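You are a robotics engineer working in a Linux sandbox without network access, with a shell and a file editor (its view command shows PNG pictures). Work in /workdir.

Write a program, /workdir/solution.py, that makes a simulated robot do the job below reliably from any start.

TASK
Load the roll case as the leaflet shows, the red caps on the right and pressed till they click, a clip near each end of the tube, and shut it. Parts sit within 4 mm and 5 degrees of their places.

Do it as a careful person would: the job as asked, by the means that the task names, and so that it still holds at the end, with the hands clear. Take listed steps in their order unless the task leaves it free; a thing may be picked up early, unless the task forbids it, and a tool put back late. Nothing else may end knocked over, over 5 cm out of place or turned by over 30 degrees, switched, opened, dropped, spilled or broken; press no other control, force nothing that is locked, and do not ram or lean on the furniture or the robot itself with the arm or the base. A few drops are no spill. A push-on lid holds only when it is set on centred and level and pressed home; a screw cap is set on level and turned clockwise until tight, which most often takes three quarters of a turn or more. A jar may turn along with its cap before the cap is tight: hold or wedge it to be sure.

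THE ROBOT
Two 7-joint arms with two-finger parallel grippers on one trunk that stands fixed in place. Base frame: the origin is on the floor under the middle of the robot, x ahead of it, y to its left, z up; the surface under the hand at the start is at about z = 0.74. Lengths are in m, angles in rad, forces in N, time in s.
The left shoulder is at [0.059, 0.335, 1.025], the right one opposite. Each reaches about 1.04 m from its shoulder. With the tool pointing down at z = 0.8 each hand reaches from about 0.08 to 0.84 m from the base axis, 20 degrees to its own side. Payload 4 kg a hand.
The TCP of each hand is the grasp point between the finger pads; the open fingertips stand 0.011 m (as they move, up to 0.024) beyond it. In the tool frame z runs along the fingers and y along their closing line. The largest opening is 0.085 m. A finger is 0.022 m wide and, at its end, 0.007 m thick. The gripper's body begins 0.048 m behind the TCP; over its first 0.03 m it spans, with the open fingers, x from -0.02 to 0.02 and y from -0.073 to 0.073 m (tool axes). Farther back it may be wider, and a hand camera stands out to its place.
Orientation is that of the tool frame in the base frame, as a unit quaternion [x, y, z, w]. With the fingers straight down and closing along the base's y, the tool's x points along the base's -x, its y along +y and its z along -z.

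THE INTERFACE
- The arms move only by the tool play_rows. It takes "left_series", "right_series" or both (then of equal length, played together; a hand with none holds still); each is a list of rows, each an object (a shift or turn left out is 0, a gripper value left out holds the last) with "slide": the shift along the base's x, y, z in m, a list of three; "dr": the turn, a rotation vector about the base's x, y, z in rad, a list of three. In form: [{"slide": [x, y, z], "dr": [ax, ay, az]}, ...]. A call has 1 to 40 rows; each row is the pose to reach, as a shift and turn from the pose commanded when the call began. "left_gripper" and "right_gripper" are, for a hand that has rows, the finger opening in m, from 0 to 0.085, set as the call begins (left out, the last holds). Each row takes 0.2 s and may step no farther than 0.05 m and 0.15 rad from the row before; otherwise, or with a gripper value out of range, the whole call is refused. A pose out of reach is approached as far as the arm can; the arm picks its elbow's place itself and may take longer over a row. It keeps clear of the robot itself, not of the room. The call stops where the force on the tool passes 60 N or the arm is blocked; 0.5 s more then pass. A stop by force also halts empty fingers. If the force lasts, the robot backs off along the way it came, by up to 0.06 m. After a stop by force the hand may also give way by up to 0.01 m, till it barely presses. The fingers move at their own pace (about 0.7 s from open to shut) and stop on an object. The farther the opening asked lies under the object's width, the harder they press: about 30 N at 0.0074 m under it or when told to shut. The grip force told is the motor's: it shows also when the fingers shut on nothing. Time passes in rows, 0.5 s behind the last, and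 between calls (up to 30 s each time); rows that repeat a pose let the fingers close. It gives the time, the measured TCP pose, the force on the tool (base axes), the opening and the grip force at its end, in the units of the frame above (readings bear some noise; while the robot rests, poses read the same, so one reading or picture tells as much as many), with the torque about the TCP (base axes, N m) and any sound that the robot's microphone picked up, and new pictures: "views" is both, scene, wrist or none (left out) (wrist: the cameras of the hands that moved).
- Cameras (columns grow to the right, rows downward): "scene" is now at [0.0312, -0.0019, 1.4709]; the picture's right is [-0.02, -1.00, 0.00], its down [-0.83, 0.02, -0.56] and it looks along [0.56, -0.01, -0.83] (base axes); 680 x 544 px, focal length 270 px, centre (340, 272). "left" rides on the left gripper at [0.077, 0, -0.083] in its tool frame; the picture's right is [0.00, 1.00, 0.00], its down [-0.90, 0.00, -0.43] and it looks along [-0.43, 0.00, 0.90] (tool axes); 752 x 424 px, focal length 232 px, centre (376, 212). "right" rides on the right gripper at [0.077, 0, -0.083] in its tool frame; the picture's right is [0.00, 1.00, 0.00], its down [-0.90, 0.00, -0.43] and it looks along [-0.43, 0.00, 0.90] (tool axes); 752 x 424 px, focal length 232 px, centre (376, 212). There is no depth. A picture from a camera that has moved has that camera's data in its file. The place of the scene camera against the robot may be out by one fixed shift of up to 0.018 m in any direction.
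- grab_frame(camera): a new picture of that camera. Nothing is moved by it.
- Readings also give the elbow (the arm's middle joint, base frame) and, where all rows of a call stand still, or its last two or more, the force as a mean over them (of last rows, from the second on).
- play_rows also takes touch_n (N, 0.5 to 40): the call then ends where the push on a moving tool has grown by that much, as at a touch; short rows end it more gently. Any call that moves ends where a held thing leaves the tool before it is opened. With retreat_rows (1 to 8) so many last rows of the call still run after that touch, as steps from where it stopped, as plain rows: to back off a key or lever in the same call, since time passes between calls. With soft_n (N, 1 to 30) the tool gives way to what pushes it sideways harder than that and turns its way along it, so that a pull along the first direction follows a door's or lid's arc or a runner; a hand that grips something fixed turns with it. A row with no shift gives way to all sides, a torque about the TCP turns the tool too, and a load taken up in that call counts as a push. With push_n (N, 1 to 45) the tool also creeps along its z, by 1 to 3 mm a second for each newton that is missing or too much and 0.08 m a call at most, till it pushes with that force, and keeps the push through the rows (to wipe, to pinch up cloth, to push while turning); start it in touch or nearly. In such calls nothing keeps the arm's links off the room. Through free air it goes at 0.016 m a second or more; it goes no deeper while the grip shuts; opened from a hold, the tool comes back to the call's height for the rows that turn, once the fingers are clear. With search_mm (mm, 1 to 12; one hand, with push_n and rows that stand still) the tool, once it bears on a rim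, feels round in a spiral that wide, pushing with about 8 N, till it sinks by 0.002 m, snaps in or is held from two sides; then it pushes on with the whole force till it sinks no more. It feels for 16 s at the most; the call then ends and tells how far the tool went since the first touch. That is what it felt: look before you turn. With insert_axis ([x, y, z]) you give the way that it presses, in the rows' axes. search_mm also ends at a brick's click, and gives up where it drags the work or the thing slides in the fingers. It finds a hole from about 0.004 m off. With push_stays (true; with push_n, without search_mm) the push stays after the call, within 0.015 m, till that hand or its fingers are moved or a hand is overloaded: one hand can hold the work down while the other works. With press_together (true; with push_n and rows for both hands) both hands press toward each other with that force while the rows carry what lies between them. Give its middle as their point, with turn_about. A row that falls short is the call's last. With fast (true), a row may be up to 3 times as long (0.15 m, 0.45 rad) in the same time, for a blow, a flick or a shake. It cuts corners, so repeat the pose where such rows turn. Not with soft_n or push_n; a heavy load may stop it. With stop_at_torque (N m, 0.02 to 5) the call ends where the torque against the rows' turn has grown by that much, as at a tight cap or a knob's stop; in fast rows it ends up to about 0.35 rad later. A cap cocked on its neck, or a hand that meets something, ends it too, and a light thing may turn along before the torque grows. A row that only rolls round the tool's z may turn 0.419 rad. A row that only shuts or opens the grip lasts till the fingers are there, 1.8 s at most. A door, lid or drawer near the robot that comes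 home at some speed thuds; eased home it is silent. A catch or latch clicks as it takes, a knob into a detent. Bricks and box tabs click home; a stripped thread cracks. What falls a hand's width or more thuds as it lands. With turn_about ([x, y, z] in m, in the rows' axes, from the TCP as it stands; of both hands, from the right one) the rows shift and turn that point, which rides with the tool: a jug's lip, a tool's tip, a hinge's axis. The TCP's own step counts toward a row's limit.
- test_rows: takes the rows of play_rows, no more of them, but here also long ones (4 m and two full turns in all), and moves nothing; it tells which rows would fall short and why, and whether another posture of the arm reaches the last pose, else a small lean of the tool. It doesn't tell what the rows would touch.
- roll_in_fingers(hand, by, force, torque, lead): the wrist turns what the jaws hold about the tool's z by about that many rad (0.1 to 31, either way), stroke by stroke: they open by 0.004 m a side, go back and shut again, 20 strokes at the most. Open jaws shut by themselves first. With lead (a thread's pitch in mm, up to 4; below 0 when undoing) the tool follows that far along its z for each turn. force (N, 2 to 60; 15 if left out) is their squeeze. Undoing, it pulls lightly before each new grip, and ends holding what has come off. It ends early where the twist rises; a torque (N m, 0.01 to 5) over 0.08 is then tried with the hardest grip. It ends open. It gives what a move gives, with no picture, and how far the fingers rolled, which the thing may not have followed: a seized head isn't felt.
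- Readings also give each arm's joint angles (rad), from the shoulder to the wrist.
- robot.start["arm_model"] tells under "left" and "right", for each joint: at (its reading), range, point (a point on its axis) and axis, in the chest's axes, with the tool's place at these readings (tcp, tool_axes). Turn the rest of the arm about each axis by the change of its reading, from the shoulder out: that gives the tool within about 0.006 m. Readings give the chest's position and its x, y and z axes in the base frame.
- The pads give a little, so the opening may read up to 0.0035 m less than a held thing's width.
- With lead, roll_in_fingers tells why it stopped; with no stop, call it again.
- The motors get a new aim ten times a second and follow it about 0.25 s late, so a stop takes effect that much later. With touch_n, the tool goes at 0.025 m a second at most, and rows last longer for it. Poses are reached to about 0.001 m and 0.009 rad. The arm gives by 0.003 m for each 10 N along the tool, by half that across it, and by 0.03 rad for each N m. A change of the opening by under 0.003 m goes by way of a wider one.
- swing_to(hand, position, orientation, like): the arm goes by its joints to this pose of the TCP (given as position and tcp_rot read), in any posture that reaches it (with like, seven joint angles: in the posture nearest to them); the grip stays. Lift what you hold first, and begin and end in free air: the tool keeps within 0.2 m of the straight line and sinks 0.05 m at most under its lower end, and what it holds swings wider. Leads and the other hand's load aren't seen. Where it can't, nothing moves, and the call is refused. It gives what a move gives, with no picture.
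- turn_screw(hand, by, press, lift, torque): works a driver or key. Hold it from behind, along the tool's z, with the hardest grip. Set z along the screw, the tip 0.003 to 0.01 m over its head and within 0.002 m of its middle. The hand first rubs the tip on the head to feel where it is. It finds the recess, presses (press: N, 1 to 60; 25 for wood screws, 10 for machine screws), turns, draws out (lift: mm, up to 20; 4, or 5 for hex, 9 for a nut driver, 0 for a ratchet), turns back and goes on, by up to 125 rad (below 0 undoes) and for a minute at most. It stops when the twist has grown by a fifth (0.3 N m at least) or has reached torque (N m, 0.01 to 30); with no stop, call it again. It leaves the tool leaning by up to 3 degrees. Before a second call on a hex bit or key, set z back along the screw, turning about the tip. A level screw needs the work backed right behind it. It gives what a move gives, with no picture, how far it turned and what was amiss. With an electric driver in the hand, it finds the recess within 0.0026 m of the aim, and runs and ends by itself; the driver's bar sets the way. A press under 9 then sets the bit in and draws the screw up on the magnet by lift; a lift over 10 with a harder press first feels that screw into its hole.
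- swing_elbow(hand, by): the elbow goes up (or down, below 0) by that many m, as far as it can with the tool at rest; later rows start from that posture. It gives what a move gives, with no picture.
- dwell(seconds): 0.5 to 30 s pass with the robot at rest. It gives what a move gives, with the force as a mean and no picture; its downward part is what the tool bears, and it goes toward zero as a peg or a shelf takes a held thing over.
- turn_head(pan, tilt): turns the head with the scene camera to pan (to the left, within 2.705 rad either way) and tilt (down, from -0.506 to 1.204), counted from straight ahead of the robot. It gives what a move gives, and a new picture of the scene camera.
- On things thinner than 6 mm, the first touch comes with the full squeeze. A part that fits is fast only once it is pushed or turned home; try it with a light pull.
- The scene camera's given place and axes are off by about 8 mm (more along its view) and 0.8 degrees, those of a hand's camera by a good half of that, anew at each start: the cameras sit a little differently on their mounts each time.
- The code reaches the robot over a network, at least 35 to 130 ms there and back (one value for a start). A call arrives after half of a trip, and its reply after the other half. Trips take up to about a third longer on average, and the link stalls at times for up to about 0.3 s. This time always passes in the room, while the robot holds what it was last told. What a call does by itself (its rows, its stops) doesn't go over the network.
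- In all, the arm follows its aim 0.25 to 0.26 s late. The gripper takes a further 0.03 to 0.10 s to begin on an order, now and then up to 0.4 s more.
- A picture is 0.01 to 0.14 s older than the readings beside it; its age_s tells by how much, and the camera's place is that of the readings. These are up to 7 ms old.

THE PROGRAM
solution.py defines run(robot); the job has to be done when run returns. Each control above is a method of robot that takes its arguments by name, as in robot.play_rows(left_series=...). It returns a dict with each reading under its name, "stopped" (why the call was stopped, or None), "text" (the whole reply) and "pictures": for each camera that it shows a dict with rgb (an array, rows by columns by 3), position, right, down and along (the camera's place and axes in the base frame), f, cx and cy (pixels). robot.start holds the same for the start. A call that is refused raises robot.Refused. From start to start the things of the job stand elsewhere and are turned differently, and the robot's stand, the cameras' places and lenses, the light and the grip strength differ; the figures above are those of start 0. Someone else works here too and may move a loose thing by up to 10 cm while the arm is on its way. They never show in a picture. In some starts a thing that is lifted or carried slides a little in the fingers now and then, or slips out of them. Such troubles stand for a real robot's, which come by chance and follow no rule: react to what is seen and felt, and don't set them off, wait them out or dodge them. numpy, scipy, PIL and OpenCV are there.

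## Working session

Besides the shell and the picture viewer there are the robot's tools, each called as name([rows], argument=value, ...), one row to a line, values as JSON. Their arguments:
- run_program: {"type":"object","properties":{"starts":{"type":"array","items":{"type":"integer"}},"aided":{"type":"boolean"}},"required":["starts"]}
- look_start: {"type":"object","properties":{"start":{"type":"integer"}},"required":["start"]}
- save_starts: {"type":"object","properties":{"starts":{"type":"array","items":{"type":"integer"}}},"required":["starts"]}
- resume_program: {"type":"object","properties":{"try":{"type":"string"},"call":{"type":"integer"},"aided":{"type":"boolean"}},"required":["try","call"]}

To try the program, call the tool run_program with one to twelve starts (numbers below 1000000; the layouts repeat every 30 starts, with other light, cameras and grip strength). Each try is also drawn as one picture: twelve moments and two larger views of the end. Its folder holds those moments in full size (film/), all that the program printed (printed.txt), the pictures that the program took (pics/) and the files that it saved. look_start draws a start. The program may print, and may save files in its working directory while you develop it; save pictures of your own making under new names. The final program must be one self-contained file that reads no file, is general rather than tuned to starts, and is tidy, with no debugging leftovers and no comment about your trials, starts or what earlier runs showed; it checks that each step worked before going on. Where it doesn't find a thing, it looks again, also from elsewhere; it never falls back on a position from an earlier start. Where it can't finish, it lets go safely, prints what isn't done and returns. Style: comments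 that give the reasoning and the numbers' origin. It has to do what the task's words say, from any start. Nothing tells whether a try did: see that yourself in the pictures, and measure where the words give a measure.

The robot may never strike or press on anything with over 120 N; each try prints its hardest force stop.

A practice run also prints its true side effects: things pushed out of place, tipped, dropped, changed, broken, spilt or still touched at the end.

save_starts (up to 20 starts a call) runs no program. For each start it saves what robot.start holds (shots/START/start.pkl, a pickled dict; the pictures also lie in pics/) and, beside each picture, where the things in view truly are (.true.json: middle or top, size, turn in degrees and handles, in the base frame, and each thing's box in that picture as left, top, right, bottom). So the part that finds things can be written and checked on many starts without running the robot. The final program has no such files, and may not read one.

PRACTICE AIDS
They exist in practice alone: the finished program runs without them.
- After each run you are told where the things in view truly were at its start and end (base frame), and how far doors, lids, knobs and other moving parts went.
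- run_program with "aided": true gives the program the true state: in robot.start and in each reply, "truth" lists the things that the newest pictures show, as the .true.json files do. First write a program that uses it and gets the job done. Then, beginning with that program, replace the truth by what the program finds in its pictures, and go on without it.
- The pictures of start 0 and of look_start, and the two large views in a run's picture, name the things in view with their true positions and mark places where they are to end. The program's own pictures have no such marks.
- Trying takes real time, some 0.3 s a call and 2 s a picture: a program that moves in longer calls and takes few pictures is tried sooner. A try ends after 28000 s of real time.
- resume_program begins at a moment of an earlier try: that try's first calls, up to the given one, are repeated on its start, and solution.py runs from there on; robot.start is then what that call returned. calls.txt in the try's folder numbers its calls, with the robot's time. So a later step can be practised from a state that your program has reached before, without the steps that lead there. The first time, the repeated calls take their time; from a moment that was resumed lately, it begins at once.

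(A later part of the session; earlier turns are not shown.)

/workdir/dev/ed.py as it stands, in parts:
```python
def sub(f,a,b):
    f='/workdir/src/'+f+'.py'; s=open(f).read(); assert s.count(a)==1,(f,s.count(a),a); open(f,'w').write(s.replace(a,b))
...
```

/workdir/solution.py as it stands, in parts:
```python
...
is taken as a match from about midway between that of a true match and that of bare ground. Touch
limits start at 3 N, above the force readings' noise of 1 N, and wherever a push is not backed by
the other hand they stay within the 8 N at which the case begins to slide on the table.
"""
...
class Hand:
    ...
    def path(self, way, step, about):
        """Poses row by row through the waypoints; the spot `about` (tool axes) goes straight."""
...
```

```bash
cd /workdir && cat src/e_job.py
```

```text
# ---------------------------------------------------------------- the job

class Job:
    def __init__(self, robot):
        reading = dict(robot.start)
        self.left, self.right = Hand(robot, "left", reading), Hand(robot, "right", reading)
        self.sight = Sight(robot, self.left, self.right)
        self.troubles = (Trouble, robot.Refused, ValueError)    # the last: a fit with nothing to work on
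        self.done = False                   # the present step has let go of its part: no repeating it
        self.roll = self.tube = None        # as they sit in the right hand
        self.tried = []                     # grasps of caps and clips; a second try takes another
        self.lid_down = False

    @property
    def case(self):
        return self.sight.case

    def in_case(self, x, y, z, axis, lean, depth):
        """Tool pose across the case's y axis, with the point `depth` beyond the TCP at x, y, z."""
        return placing(Z * depth, self.case.at(x, y, z), across(axis * self.case.R[:, 1], axis * -lean))

    # ------------------------------------------------------------ picking up

    def take(self, hand, part, pose, opening, confirm=True):
        """Close on a part from the hover in front of it. A slight early touch is put up with."""
        hand.go(pose.back(30), grip=opening)
        hand.settle()
        if confirm:
            self.sight.confirm(hand, part)
        if not hand.go(pose, touch=4):
            short = norm(hand.pose.p - pose.p)
            hand.go(hand.aim.back(2))
            if short > 9:
                raise Trouble(f"the fingers met something above the {part.kind.name}")
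        hand.grip(0)
        # The pads give by up to 3.5 mm. A tray's rim caught along with the part adds 2 mm.
        if not part.kind.width - 3.5 < hand.gap < part.kind.width * 1.06:
            hand.grip(opening)
            raise Trouble(f"the fingers did not close on the {part.kind.name} alone")
        return part.gripped(hand.pose)

    def pick_rod(self, hand, kind):
        """Pick a roll or the tube at its middle, a spindle next to its head. Gives it in tool axes."""
        finder, part = self.sight.rod(kind)
        if finder is not hand:
            finder.park()
        depth = 11 if kind.width > 20 else 15
        shift = 37 - kind.length / 2 if kind is SPINDLE else 0     # between the head and the tray's rest
        grasps = [placing(Z * depth, part.p + part.axis * shift, across(axis, lean))
                  for lean in (0, 12, -12, 24, -24, 32, -32, 40, -40)
                  for axis in ([part.axis] if kind is SPINDLE else [part.toward(-X).axis, part.toward(X).axis])]
        hover, pose = hand.choose([pose.back(130), pose] for pose in grasps if hand.stretch(pose) < 215)
        hand.travel(hand.rise(), hover, grip=85)
        held = self.take(hand, part.toward(pose.R[:, 0]), pose, kind.width + (22 if kind.width > 20 else 13))
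        hand.lift(hand.aim.back(30), hand.aim.back(30).moved(Z * 90))
        return held

    def pick_fitting(self, hand, kind):
        """Pick a cap or a clip where the fingers have most room. Gives it in tool axes.
        A cap is taken by a leaning hand, which then clears the table with the cap level. The pads'
        lower corners stay above the tray's rim, which is 10 mm high.
        What lies flat is taken from one end, to be held much like what stands."""
        part, picture = self.sight.fitting(hand, kind)
        others = [other for sort in (CAP, CLIP) for other in spot_fittings(picture, sort, part.p, 70)
                  if other.score > 0.09 and norm(other.p - part.p) > 15]
        opening, best_lean = kind.width + 11, 0
        if abs(part.axis[2]) < 0.5:
            best_lean = 50
            grasps = [placing(vec(-4, 0, FINGER - 5), part.p, across(part.axis * way) @ spin(Y * lean))
                      for way in (1, -1) for lean in (50, 35, 20)]
        else:
            grasps = [placing(vec(6, 0, FINGER + 0.5) if kind is CAP else Z * (FINGER - 2 + lean / 5), part.p,
                              spin(Z * yaw * hand.sign) @ spin(Y * -lean) @ DOWN)
                      for yaw in range(-20, 290, 10) for lean in ((22,) if kind is CAP else (0, 15))]

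        def cost(pose):
            """Crowding and a repeat of a failed grasp count most, an awkward arm least."""
            lean_and_yaw = hand.split(pose.R)
            likeness = [pose.R[:, 1] @ other.R[:, 1] for other in self.tried
                        if norm(pose.at(0, 0, FINGER) - other.at(0, 0, FINGER)) < 20]
            return (max(clutter(picture, part, pose), 0.05) * 500 + max(0, 6 - finger_room(others, pose, opening)) * 20
                    + sum(140 + 70 * like for like in likeness if abs(like) > 0.9)
                    + max(0, hand.stretch(pose) - 170) / 2 + abs(lean_and_yaw[3] * hand.sign - 90) / 25
                    + abs(norm(lean_and_yaw[:3]) - best_lean))

        grasps = sorted((pose for pose in grasps if self.sight.clear_of_case(pose, opening)), key=cost)
        hover, pose = hand.choose([pose.back(90), pose] for pose in grasps)
        hand.travel(hover)
        self.tried.append(pose)
        held = self.take(hand, part, pose, opening)
        hand.lift(hand.aim.moved(Z * 90))
        return held.toward(Z + X)

    # ------------------------------------------------------------ rolls and spindles

    def show(self, held):
        """The left hand holds a rod before the lid, for the right camera to see how it sits.
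        The rod's end is kept near the robot's middle, where the right arm has room to look."""
        end = np.clip(-85 - self.case.p[1], -90, 40)
        pose = carrying(held, self.case.at(15, end + held.kind.length / 2, 170), -self.case.R[:, 1], 0)
        if held.kind is SPINDLE:            # its tip is swung clear of the lid before it is carried over
            turned = self.left.drawn_in(Pose(self.left.aim.p, pose.R))
            self.left.travel(turned, pose.moved(-70 * self.case.R[:, 0]))
        self.left.travel(pose)
        held, _ = self.sight.held_rod(self.left, self.right, held)
        self.right.park()
        return held

    def lay_roll(self, kind, x):
        hand = self.left
        held = self.show(self.pick_rod(hand, kind))
        # No finger fits between the back roll and the back wall: that roll is set on the
        # front slope of its cradle by a leaning hand, and rolls home.
        x, z, lean = (x - 10, CRADLE_Z + 6, 35) if x > 50 else (x, CRADLE_Z, 15)

        def above(height):
            return carrying(held, self.case.at(x, 0, z + height), -self.case.R[:, 1], lean)

        hand.travel(above(70))
        hand.settle()
        hand.go(above(-1), touch=3)
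        if norm(hand.pose.p - above(0).p) > 7:
            raise Trouble(f"the {kind.name} did not go down into its cradle")
        self.sight.check_case()
        hand.grip(kind.width + 8)
        self.done, self.sight.empty = True, False
        hand.go(hand.aim.back(70))
        hand.park()

    def roll_at(self, x, y, z):
        """The pose in which the right hand has the roll of lane x at this place."""
        return carrying(self.roll, self.case.at(x, y, z), self.case.R[:, 1], -self.roll_lean(x))

    @staticmethod
    def roll_lean(x):
        """At the back, the far finger has to pass over the back wall."""
        return 52 if x > 50 else 25

    def lift_roll(self, kind, x):
        """The right hand lifts a roll till the bottom of its core is level with the slots' bottoms."""
        hand, (roll, _) = self.right, self.sight.laid(kind, x, CRADLE_Z)
        pose = self.in_case(x - 1, -35, CRADLE_Z, 1, self.roll_lean(x), 16)
        hand.travel(pose.back(80), grip=46)
        self.roll = Part(kind, vec(self.take(hand, roll, pose, 46, confirm=False).p[0], 0, 16), X)
        hand.go(self.roll_at(x, 0, 55), step=10)
        hand.settle()

    def thread_spindle(self, kind, x):
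        """A spindle that does not go in has mostly sagged in the fingers, and is looked at again."""
        held = self.pick_rod(self.left, SPINDLE)
        for _ in range(4):
            held = self.show(held)
            if self.feed_spindle(held, kind, x):
                return
            self.withdraw(self.right)
        raise Trouble("the spindle did not slide through the roll")

    def feed_spindle(self, held, kind, x):
        """Feed a spindle through the left slot into the roll, as far as the fingers can take it."""
        left = self.left

        def feed(depth, lean):
            # The core leaves 8 mm of play. It is used to keep the head high and near at first,
            # clear of the roll tray and the leaflet's stand.
            slope = min(5, math.degrees(5.5 / max(depth, 1)))
            axis = self.case.R @ spin(Z * slope * (x > 50) * 0.8) @ spin(X * slope) @ -Y
            return carrying(held, self.case.at(x, WALL, 57) + axis * (depth - SPINDLE.length / 2), axis, lean)

        depths = (12, 30, 60, 90, 140, 220, held.end()[0] - 20)
        way = left.choose([feed(-10, lean).moved(Z * 60 - X * 20), feed(-10, lean)] + [feed(d, lean) for d in depths]
                          for lean in ((25, 35, 15) if x > 50 else (15, 25, 0)))
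        left.travel(way[0])
        self.sight.check_case()
        self.lift_roll(kind, x)
        left.go(way[1])
        left.settle(about=held.end(), within=1.5)
        if not left.go(*way[2:], touch=8):
            left.go(*(pose for pose in way[:1:-1] if (pose.p - left.aim.p) @ self.case.R[:, 1] > 0), way[1], way[0])
            return False
        left.grip(28)
        self.done = True
        left.go(left.aim.back(45))
        return True

    def behind_head(self, x, gap, z):
        """The nearly shut left fingers, their edge this gap behind the head of a spindle at home."""
        return self.in_case(x, WALL + HEAD + 11 + gap, z, -1, max(0, x / 4), 18)

    def push_spindle(self, kind, x):
        """Push the spindle's tip out through the right slot, and let the roll down."""
        left, right = self.left, self.right
        if not right.trail:
            self.lift_roll(kind, x)
            left.travel(self.behind_head(x, 57, 190), grip=8)
        left.go(self.behind_head(x, 57, 95), self.behind_head(x, 57, 59), grip=8)
        for shift in round_about(2.5, self.case.R[:, 0], Z):
            right.go(self.roll_at(x, 0, 55).moved(shift))
            if left.go(self.behind_head(x, 16, 56), self.behind_head(x, 3, 50), touch=8):
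                break
            left.go(self.behind_head(x, 40, 58))
        else:
            raise Trouble("the spindle did not pass the right wall")
        # Pressing the cap on will push the spindle, and the roll with it, some 3 mm to the left.
        right.go(self.roll_at(x, -3, CRADLE_Z + 1.5), step=6)
        left.go(self.behind_head(x, -2, 47), touch=3)
        left.go(left.aim.moved(self.case.R[:, 1] * 10), left.rise())
        right.grip(46)
        self.done = True
        right.go(right.aim.back(80))
        right.park()
        left.park()

    def trim(self, what, measure, mend):
        """Shift parts along the case, the worst first, till all are well within the 4 mm allowed.
        A look is good to 1 mm. Work on one part may jog the others, so all are measured each time."""
        for limit in (1.6, 1.6, 1.6, 2, 2, 2.5, 3):
            place, off = max(measure(), key=lambda entry: abs(entry[1]))
            if abs(off) < limit:
                return self.right.park()
            mend(place, off)
        raise Trouble(f"the {what} do not stay in their places")

    def centre_rolls(self):
        """No finger fits round the back roll now, so the fingertips ride on a roll's shoulders and drag it."""
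        hand = self.right

        def measure():
            return [(x, self.case.local(self.sight.laid(kind, x, CRADLE_Z + 1)[0].p)[1]) for kind, x in LANES]

        def drag(x, off):
            pose = self.in_case(x, -35, CRADLE_Z + 1, 1, 22, FINGER + 12)
            hand.travel(pose.back(40), grip=28)
            hand.go(pose.back(8))
            hand.go(pose.back(-6), touch=3)
            hand.go(hand.aim.back(-1))      # some 3 N more, for the pads to hold
            hand.go(hand.aim.moved(self.case.R[:, 1] * -off), step=1.5)
            hand.grip(36)
            hand.go(hand.aim.back(40))

        self.trim("rolls", measure, drag)

    # ------------------------------------------------------------ caps

    def press_cap(self, x):
        """The left fingers back the spindle's head, or the press would slide the whole case."""
        left, right = self.left, self.right
        held = self.pick_fitting(right, CAP)
        axis = self.case.R[:, 1]

        def cap_at(short, lean):
            return carrying(held, self.case.at(x, -WALL - 11 - short, SLOT_Z), axis, lean)

        way = right.choose([cap_at(70, lean).moved(Z * 110), cap_at(28, lean).moved(Z * 60), cap_at(24, lean),
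                            cap_at(-4, lean)] for lean in (0, -15, -30, 15))
        right.travel(*way[:2])
        self.sight.check_case()
        right.go(way[2])
        left.travel(self.behind_head(x, 14, 190), grip=8)
        left.go(self.behind_head(x, 14, 47))
        left.go(self.behind_head(x, -2, 47), touch=2.5)
        right.settle(about=held.p)
        right.heard = ""
        for shift in round_about(3, Z, self.case.R[:, 0]):
            right.go(way[2].moved(shift))
            right.go(way[3].moved(shift), touch=14)
            for _ in range(3):
                if "snap" not in right.heard and norm(right.force) < 20:
                    right.go(right.aim.moved(axis * 2.5), hold=1)
            # Without the snap, only a cap that stands a light pull is on.
            if "snap" in right.heard or self.stands_pull(right, way[2].moved(shift)):
                break
        else:
            raise Trouble("the cap did not click")
        left.go(left.aim.moved(axis * 15))
        right.grip(36)
        self.done = True
        right.go(right.aim.back(50))
        left.park()
        right.park()

    def stands_pull(self, hand, goal):
        """Ease off the push, then pull with less than the 8 N at which the case slides."""
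        hand.go(hand.pose.moved(unit(goal.p - hand.pose.p) * 3))
        return not hand.go(goal, touch=5)

    # ------------------------------------------------------------ the tube and its clips

    def hold_out(self, side, aside=0):
        """The right hand holds one end of the tube out to the left: near the robot's middle and
        some 0.5 m ahead, where both arms have room. Gives the tube, its axis toward that end."""
        x, y = np.clip(480 - self.case.p[0], -110, 20), np.clip(-140 - self.case.p[1], -190, -110)
        z = 190 - 0.3 * x                   # seen from the front, it then has the plain lid behind it
        self.right.travel(carrying(self.tube, self.case.at(x, y - aside, z), self.case.R[:, 1] * side, 0))
        return self.tube.out_of(self.right.pose).toward(Y)

    def has_clip(self, side):
        """Look at one end of the tube, and at how the tube sits in the fingers."""
        self.hold_out(side)
        self.tube, picture = self.sight.held_rod(self.right, self.left, self.tube)
        self.left.park()
        return bears_clip(picture, self.tube.out_of(self.right.pose).toward(Y))

    def fit_clip(self, side):
        left = self.left
        self.hold_out(side, 190)            # out there it turns clear of the lid
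        if self.has_clip(side):
            return
        self.hold_out(side, 190)
        clip = self.pick_fitting(left, CLIP)
        left.park()
        for shift in round_about(1.8, Z, self.case.R[:, 0]):
            if self.slide_clip_on(clip, self.hold_out(side), shift):
                break
            self.has_clip(side)             # the touch may have turned the tube in the fingers
        else:
            raise Trouble("the clip did not go on")
        if not self.has_clip(side):
            raise Trouble("the clip is not on the tube")

    def slide_clip_on(self, clip, tube, shift):
        """The clip meets the tube's end at 170 mm from its middle, and slides on with under 2 N
        or not at all. Tells whether it did; if not, the left hand still holds it."""
        left = self.left

        def clip_at(y, lean):
            return carrying(clip, tube.p + tube.axis * y + shift, -tube.axis, lean)

        way = left.choose([clip_at(240, lean).moved(Z * 40), clip_at(186, lean), clip_at(158, lean),
                           clip_at(CLIP_Y, lean)] for lean in (0, 30, -30, 50, -50))
        left.travel(*way[:2])
        left.settle(about=clip.p, within=0.6)
        slid = left.go(way[2], touch=4, step=5) and left.go(way[3], touch=7)
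        if slid:
            left.settle(about=clip.p)
            left.grip(34)
        left.go(left.aim.moved(tube.axis * ((way[1].p - left.aim.p) @ tube.axis + 15)), step=20)
        left.park()
        return slid

    def fit_tube(self):
        self.tube = self.pick_rod(self.right, TUBE)
        for side in (-1, 1):
            self.attempt(self.fit_clip, side, hands=[self.left])
        for y in (0, 2, -2, 0, 4, -4):      # it has 2 mm of play at each end
            if self.lay_tube(y):
                return
            self.has_clip(1)                # an end that met the rim has turned it in the fingers
        raise Trouble("the tube did not go down into its pockets")

    def lay_tube(self, y):
        """The pockets are hardly wider than the tube, which often comes to rest on their lead-ins,
        up to 12 mm high, and rolls in when it is let go. With an end on the rim it is as high,
        and stays so: the fingertips feel for that, and take it up again."""
        hand = self.right

        def above(height):
            return carrying(self.tube, self.case.at(POCKET_X, y, POCKET_Z + height), self.case.R[:, 1], 0)

        hand.travel(above(60))
        self.sight.check_case()
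        hand.go(above(28))
        hand.settle()
        if hand.go(above(-12), touch=3) or not -5 < hand.pose.p[2] - above(0).p[2] < 14:
            hand.go(above(60))
            return False
        hand.grip(24)
        top = self.in_case(POCKET_X, 0, POCKET_Z + TUBE.width / 2, 1, 0, FINGER)
        hand.go(top.back(25))
        hand.grip(5)
        hand.go(top.back(-8), touch=3, step=3)
        high = hand.pose.p[2] - top.p[2]
        hand.go(top.back(25))
        self.done = abs(high) < 5
        if self.done:
            hand.go(top.back(80))
        else:
            pose = self.in_case(POCKET_X, 0, POCKET_Z + high, 1, 0, 15)
            self.tube = self.take(hand, Part(TUBE, pose.at(0, 0, 15), pose.R[:, 0]), pose, 27, confirm=False)
            hand.lift(pose.back(30), pose.back(70))
        return self.done

    def place_clips(self):
        """The clips can still be slid along the tube where it lies."""
        hand = self.right

        def measure():
            tube, picture = self.sight.laid(TUBE, POCKET_X, POCKET_Z)
            places = [place + self.case.local(tube.p)[1] for place in clip_places(picture, tube)]
            if not places or min(places) > -30 or max(places) < 30:
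                raise Trouble("a clip is not seen on the tube")
            return [(CLIP_Y, max(places) - CLIP_Y), (-CLIP_Y, min(places) + CLIP_Y)]

        def slide(y, off):
            pose = self.in_case(POCKET_X, y + off, POCKET_Z, 1, 0, 18)
            hand.travel(pose.back(70), grip=32)
            self.take(hand, Part(CLIP, pose.at(0, 0, 18), pose.R[:, 0]), pose, 32, confirm=False)
            hand.go(hand.aim.moved(self.case.R[:, 1] * -off), step=3)
            hand.grip(32)
            hand.go(hand.aim.back(70))

        self.trim("clips", measure, slide)

    # ------------------------------------------------------------ the lid

    def swing_lid(self):
        """The lid's edge rides loosely between the fingers: the far one pushes it on till it
        sinks by its own weight, the near one lets it down."""
        def edge(hand, y, angle, offset, reach=15):
            lean = 32 + 16 * (1 - angle / LID_OPEN)
            point = HINGE + Y * y + spin(Y * angle) @ (-X * LID)
            pose = self.in_case(*point, -hand.sign, lean, 22 - reach)
            return pose.moved(self.case.R @ spin(Y * -lean) @ X * offset)

        def way(hand, y):
            # The lid's angle, and how far behind its edge the middle of the 45 mm gap is.
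            arc = ((112, -12), (104, -21), (96, -21), (88, -21), (75, -19), (60, -14), (45, 0), (30, 16), (15, 16),
                   (6, 16), (1, 16))
            return ([edge(hand, y, 112, -12, -45)] + [edge(hand, y, *spot) for spot in arc]
                    + [edge(hand, y, 0, 16, -25)])

        hand, y = min(((hand, y) for hand in (self.left, self.right) for y in range(-120, 121, 30)),
                      key=lambda c: max(c[0].stretch(pose) for pose in way(*c)) + abs(c[1]) / 5)
        poses = way(hand, y)
        hand.grip(45)
        hand.travel(poses[0])
        self.sight.check_case()
        hand.go(poses[1], touch=4)
        self.sight.lid_touched = True
        hand.go(*poses[2:-3], step=12)
        hand.go(*poses[-3:], step=5)
        hand.park()

    def shut_lid(self):
        def clicked():
            return "click" in self.left.heard + self.right.heard

        self.left.heard = self.right.heard = ""
        if not self.lid_down:
            self.swing_lid()
        if not clicked():
            hand, pose = self.right, self.in_case(-95, 0, RIM + 4, 1, 10, FINGER)      # over the catch
            hand.travel(pose.moved(Z * 130), grip=8)
            self.lid_down = not hand.go(pose.moved(Z * -4), touch=20)
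            hand.park()
        if not clicked():
            raise Trouble("the lid did not click shut")

    # ------------------------------------------------------------ the whole

    def withdraw(self, hand):
        """Put back what a hand holds, the way it came, and take the hand aside."""
        way, hand.trail = hand.trail[::-1], []
        try:
            if way and hand.gap > 5:
                hand.go(*way[:-2], step=48)
                hand.go(*way[-2:], touch=4)
        except self.troubles:               # the way back is barred: set it down where it is
            hand.go(hand.aim.moved(Z * (TABLE + FINGER - hand.aim.p[2])), touch=4)
        hand.grip(min(85, hand.gap + 9))
        if hand.aim.p[2] < TABLE + 150:
            hand.go(hand.aim.back(50))
        hand.park()

    def clear_away(self, hands):
        """An empty hand goes first: it may be in the other's way back. One that is held up tries again."""
        for hand in 2 * sorted(hands, key=lambda hand: bool(hand.trail)):
            if hand.trail or not hand.parked:
                with suppress(*self.troubles):
                    self.withdraw(hand)
        if not all(hand.parked for hand in hands):
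            raise Trouble("a hand cannot get clear")

    def attempt(self, step, *arguments, hands=()):
        """Try a step up to four times. Each try finds its parts anew."""
        for tries_left in (3, 2, 1, 0):
            self.done = False
            try:
                if self.left.parked and self.right.parked:
                    self.sight.follow_case()
                return step(*arguments)
            except self.troubles as trouble:
                print(trouble)
                self.clear_away(hands or [self.right, self.left])
                if self.done:
                    return None
                if not tries_left:
                    raise

    def run(self):
        plan = [("find the case", self.sight.survey)]
        for kind, x in LANES:
            plan += [(f"lay the {kind.name} in", self.lay_roll, kind, x),
                     ("thread its spindle", self.thread_spindle, kind, x), ("push it home", self.push_spindle, kind, x)]
        plan += [(f"cap the spindle of the {kind.name}", self.press_cap, x) for kind, x in LANES]
        plan += [("put the clips on the tube and lay it in", self.fit_tube),
                 ("set the clips' places", self.place_clips), ("centre the rolls", self.centre_rolls),
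                 ("shut the lid", self.shut_lid)]
        try:
            self.left.park()
            self.right.park()
            while plan:
                self.attempt(*plan[0][1:])
                del plan[0]
        except self.troubles:
            print("Not done: " + "; ".join(entry[0] for entry in plan))


def run(robot):
    Job(robot).run()
```

```bash
cd /workdir && cat src/b_parts.py src/c_hand.py; cat dev/ed.py build.sh
```

```text
# ---------------------------------------------------------------- the parts
# The case's frame: origin on the table under its middle, x to the hinge, y to the left.

WALL, RIM = 162.0, 68.0                 # outer face and top of the side walls, 5 mm thick
SLOT_Z, CRADLE_Z = 44.0, 36.0           # axis of a spindle in its slots, of a roll in its cradle
POCKET_X, POCKET_Z = -90.0, 51.5        # axis of the tube in its pockets
HINGE, LID, LID_OPEN = vec(112, 0, 68), 227.0, 112.0
CLIP_Y = 113.0                          # the clips' middles in the leaflet's view from above
HEAD = 14.0                             # length of a spindle's head
FINGER = 23.0                           # nearly shut fingertips stand this far beyond the TCP


class Kind:
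    """A sort of part. All are cylinders."""

    def __init__(self, name, width, length):
        self.name, self.width, self.length = name, width, length


PAPER = Kind("parchment roll", 38, 300)
FOIL = Kind("aluminium foil roll", 37, 300)
FILM = Kind("clear film roll", 37, 300)
SPINDLE = Kind("roll spindle", 12, 356)
TUBE = Kind("guide tube", 14, 310)
CAP = Kind("spindle cap", 26, 20)
CLIP = Kind("guide clip", 21.5, 30)
LANES = ((PAPER, 79.0), (FOIL, 21.0), (FILM, -37.0))    # the leaflet's order, and x of the slots


class Part:
    """A cylinder's middle and axis. The axis points to a spindle's tip and a cap's mouth.
    The score tells how clearly it was seen."""

    def __init__(self, kind, p, axis, score=0.0):
        self.kind, self.p, self.axis, self.score = kind, p, axis, score

    def end(self, side=1):
        return self.p + self.axis * side * self.kind.length / 2

    def within(self, frame):
        return Part(self.kind, frame.local(self.p), self.axis @ frame.R)

    def out_of(self, frame):
        return Part(self.kind, frame.world(self.p), frame.R @ self.axis)

    def toward(self, direction):
        return Part(self.kind, self.p, self.axis * (1 if self.axis @ direction >= 0 else -1), self.score)

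    def gripped(self, tool):
        """The part in tool axes, once the flat pads have centred and squared it."""
        return Part(self.kind, tool.local(self.p) * (1, 0, 1), unit(self.axis @ tool.R * (1, 0, 1)))


def carrying(held, p, axis, lean):
    """The tool pose that gives a part held as `held` (tool axes) the middle p and this axis."""
    in_tool = np.column_stack([held.axis, Y, np.cross(held.axis, Y)])
    return placing(held.p, p, across(axis, lean) @ in_tool.T)


# ---------------------------------------------------------------- the arms

POSTURE = vec(-1.5, 0.65, -1.3, 1.4, 0.6, 1.6, 1.5)     # joint angles of either arm when parked


class Hand:
    """One arm with its gripper and camera."""

    def __init__(self, robot, side, reading):
        self.robot, self.side, self.reading = robot, side, reading
        self.sign = 1 if side == "left" else -1
        self.shoulder = vec(59, 335 * self.sign, 1025)
        self.rest = vec(400, 600 * self.sign, 1070)     # out of the other arm's way and the head's sight
        self.aim = self.pose                # where the tool was last asked to be
        self.mount = np.zeros(6)            # the camera's error on its mount
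        self.heard = ""
        self.trail = []                     # while it holds something: its way through free air since the grip

    @property
    def pose(self):
        return Pose(1000 * np.array(self.reading[self.side + "_position"]),
                    Rotation.from_quat(self.reading[self.side + "_tcp_rot"]).as_matrix())

    @property
    def gap(self):
        return 1000 * self.reading[self.side + "_finger_gap"]

    @property
    def force(self):
        return np.array(self.reading[self.side + "_ft_force"])

    @property
    def parked(self):
        return norm(self.aim.p - self.rest) < 5

    def split(self, R):
        """R as (lean, yaw). The last joint allows about 30 degrees of yaw one way and 300
        the other, mirrored between the arms, so the yaw is counted within that range."""
        axis = np.cross(-Z, R[:, 2])
        lean = axis / max(norm(axis), 1e-9) * math.degrees(math.atan2(norm(axis), -R[2, 2]))
        yaw = heading((spin(-lean) @ R @ DOWN)[:, 0])
        return np.append(lean, self.sign * ((self.sign * yaw + 45) % 360 - 45))

    def path(self, way, step, about):
        """Poses row by row through the waypoints; the spot `about` (tool axes) goes straight."""
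        poses, last = [], self.aim
        for goal in way:
            a, b = self.split(last.R), self.split(goal.R)
            p, q = last.world(about), goal.world(about)
            angle = math.radians(norm(b[:3] - a[:3]) + abs(b[3] - a[3]))
            count = math.ceil(max(1, angle / 0.14 - 0.02, (norm(q - p) + angle * norm(about)) / step))
            for share in np.arange(1, count + 1) / count:
                c = a + (b - a) * share
                pose = placing(about, p + (q - p) * share, spin(c[:3]) @ spin(Z * c[3]) @ DOWN)
                poses.append(self.drawn_in(pose, max(200, self.stretch(last), self.stretch(goal))))
            last = goal
        return poses

    def series(self, poses, origin):
        rows, last = [], np.zeros(3)
        for pose in poses:
            turn = spin_of(pose.R @ origin.R.T)
            if norm(turn - last) > 180:     # past half a turn the vector has flipped
                turn -= 360 * unit(turn)
            rows.append({"slide": ((pose.p - origin.p) / 1000).tolist(), "dr": np.radians(turn).tolist()})
            last = turn
        return {self.side + "_series": rows}

    def play(self, poses, origin, **options):
        """One call of rows. Tells whether it ran to its end."""
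        reply = self.robot.play_rows(**self.series(poses, origin), **options)
        self.reading.update(reply)
        self.heard += " ".join(line for line in reply["text"].splitlines() if line.startswith("heard"))
        stop = reply["stopped"] or ""
        if stop or "out of reach" in reply["text"]:
            self.aim = self.pose
            # Fingertips that only rode on a thing are also told that it has left them.
            if "as much as was asked" not in stop and (self.trail or "left the tool" not in stop):
                raise Trouble(f"the {self.side} hand stopped short: {stop or 'out of reach'}")
        if self.trail and self.gap < 4:
            raise Trouble(f"the {self.side} hand has lost what it held")
        return not stop

    def go(self, *way, grip=None, step=45, touch=None, hold=0, about=np.zeros(3)):
        """Move through the waypoints. False if a touch (in N) ended the move early."""
        if norm(self.aim.p - self.pose.p) > 15:     # a stop of the other arm has shifted this one
            self.aim = self.pose
        poses = self.path(way, step, about)
        poses += poses[-1:] * hold
        options = {} if touch is None else {"touch_n": touch}
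        if grip is not None:
            options[self.side + "_gripper"] = grip / 1000
        for first in range(0, len(poses), 20):      # 20 rows keep a call's turn under 180 degrees
            rows = poses[first:first + 20]
            if not self.play(rows, self.aim, **options):
                return False
            self.aim = rows[-1]
        return True

    def grip(self, opening):
        self.go(self.aim, grip=opening)
        self.trail = [] if opening else [self.aim]

    def lift(self, *way):
        self.go(*way)
        self.trail += way

    def settle(self, about=np.zeros(3), within=0.8):
        """Friction in the joints leaves the tool a few mm off; ask again for what is missing.
        The correction stays in force for the moves that follow."""
        goal = self.aim
        for _ in range(4):
            if norm(goal.world(about) - self.pose.world(about)) < within:
                break
            self.aim = self.pose
            self.go(goal, hold=1)

    def stretch(self, pose):
        """How far the wrist, 310 mm behind the TCP, is from the middle of its range (mm).
        It can be 245 to 735 mm from the shoulder."""
        return abs(norm(pose.back(310).p - self.shoulder) - 490)

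    def drawn_in(self, pose, limit=200):
        """The pose, shifted level toward the shoulder if the arm would be stretched too far."""
        out = pose.back(310).p - self.shoulder
        allowed = math.sqrt(max((490 + limit) ** 2 - out[2] ** 2, 0))
        return pose.moved(-unit(out * vec(1, 1, 0)) * max(0.0, norm(out[:2]) - allowed))

    def can(self, *way):
        """Whether the arm can follow the waypoints from where it is."""
        if any(self.stretch(pose) > 232 for pose in way):
            return False
        poses = self.path(way, 150, np.zeros(3))
        poses = [poses[k] for k in np.unique(np.linspace(0, len(poses) - 1, 40).round().astype(int))]
        reply = self.robot.test_rows(**self.series(poses, self.aim))
        return not reply.get(self.side + " hand would fall short")

    def choose(self, ways):
        """The first of several lists of waypoints that the arm can follow."""
        ways = list(ways)
        for way in ways:
            if self.can(*way):
                return way
        self.park()                         # which also sets the arm's posture right
        for way in ways:
            if self.can(*way):
                return way
        raise Trouble(f"out of the {self.side} hand's reach")

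    def rise(self, height=TABLE + 190):
        """The pose straight above the present one at which it is safe to travel."""
        return self.aim.moved(Z * max(0.0, height - self.aim.p[2]))

    def swivel(self):
        """How far the elbow is swung outward from its highest place (degrees), and how far
        that place is above the middle of the elbow's circle (mm)."""
        line = unit(self.pose.back(310).p - self.shoulder)
        out = unit(np.cross(Z, line))
        up = np.cross(line, out)
        elbow = 1000 * np.array(self.reading[self.side + "_elbow"]) - self.shoulder
        return (math.degrees(math.atan2(elbow @ out * self.sign, elbow @ up)),
                math.hypot(elbow @ out, elbow @ up) * up[2])

    def trim_elbow(self):
        """Rows let the elbow drift. Over the top, the shoulder or the wrist turns inside out
        and runs into its stops later, so the elbow is kept some 45 degrees outward."""
        angle, height = self.swivel()
        if 3 < angle < 33 or angle > 70 and self.aim.R[2, 2] < -0.8:
            by = height * (math.cos(math.radians(47)) - math.cos(math.radians(angle)))
            self.reading.update(self.robot.swing_elbow(hand=self.side, by=by / 1000))

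    def travel(self, *way, grip=None):
        """A long move through free air. The elbow drifts about as far as the arm turns round the
        shoulder, so it is trimmed every 20 degrees of that, or every six rows."""
        def bearing(pose):
            return heading(pose.back(310).p - self.shoulder)

        poses = self.path(way, 45, np.zeros(3))
        while poses:
            count = 1
            while count < min(6, len(poses)) and abs(bearing(poses[count]) - bearing(self.aim)) < 20:
                count += 1
            self.trim_elbow()
            self.go(*poses[:count], grip=grip, step=48)
            if self.trail:
                self.trail += poses[:count]
            del poses[:count]
        self.trim_elbow()

    def swing_home(self):
        """Go to the resting place by the joints, which sets the arm's posture right."""
        for yaw in (135, 45, 225):
            pose = Pose(self.rest, spin(Z * yaw * self.sign) @ DOWN)
            try:
                self.reading.update(self.robot.swing_to(
                    hand=self.side, position=(pose.p / 1000).tolist(), like=POSTURE.tolist(),
                    orientation=Rotation.from_matrix(pose.R).as_quat().tolist()))
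            except self.robot.Refused:
                continue
            self.aim = pose
            return

    def park(self):
        if self.swivel()[0] < 3 and self.aim.p[0] < 400:    # rows cannot bring the elbow back over the top
            self.go(self.rise(1020))
            self.swing_home()
        if not self.parked:
            yaw = np.clip(self.sign * self.split(self.aim.R)[3], 0, 230) * self.sign
            try:
                self.travel(self.rise(), Pose(self.rest, spin(Z * yaw) @ DOWN))
            except Trouble:
                pass                        # a joint is at its end; the swing gets round that
        angles = np.array(self.reading[self.side + "_joint angles"])
        if abs(angles - POSTURE)[:6].max() > 0.9 or angles[6] < -2 or not self.parked:
            self.swing_home()
def sub(f,a,b):
    f='/workdir/src/'+f+'.py'; s=open(f).read(); assert s.count(a)==1,(f,s.count(a),a); open(f,'w').write(s.replace(a,b))
def between(f,a,b,new):
    f='/workdir/src/'+f+'.py'; s=open(f).read(); assert s.count(a)==1,(f,s.count(a),a); i=s.index(a); j=s.index(b,i+1) if b else len(s); open(f,'w').write(s[:i]+new+s[j:])
#!/bin/bash
# build.sh [extra trailer files]
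cd /workdir/src; cat a_base.py b_parts.py c_hand.py d1_picture.py d2_case.py d3_rods.py d4_fittings.py d5_sight.py e_job.py "$@" > ../solution.py
python -m pyflakes ../solution.py 2>/dev/null; python -c "import ast;ast.parse(open('/workdir/solution.py').read())"
```

```bash
cd /workdir && python - <<'E'
import sys; sys.path.insert(0,'dev')
from ed import *
sub('a_base',"""limits start at 3 N, above the force readings' noise of 1 N, and wherever a push is not backed by
the other hand they stay within the 8 N at which the case begins to slide on the table.""",
"""limits start at 2.5 N, above the force readings' noise of 1 N. A sideways push that is not backed by
the other hand stays within the 8 N at which the case begins to slide on the table.""")
sub('e_job',"# The lid's angle, and how far behind its edge the middle of the 45 mm gap is.",
"# The lid's angle, and the offset of the 45 mm gap's middle from its edge, away from the robot.")
E
./build.sh; python dev/lint.py; cp solution.py dev/solution_tidy_0545.py
```

```text
long []
[]
1573
```

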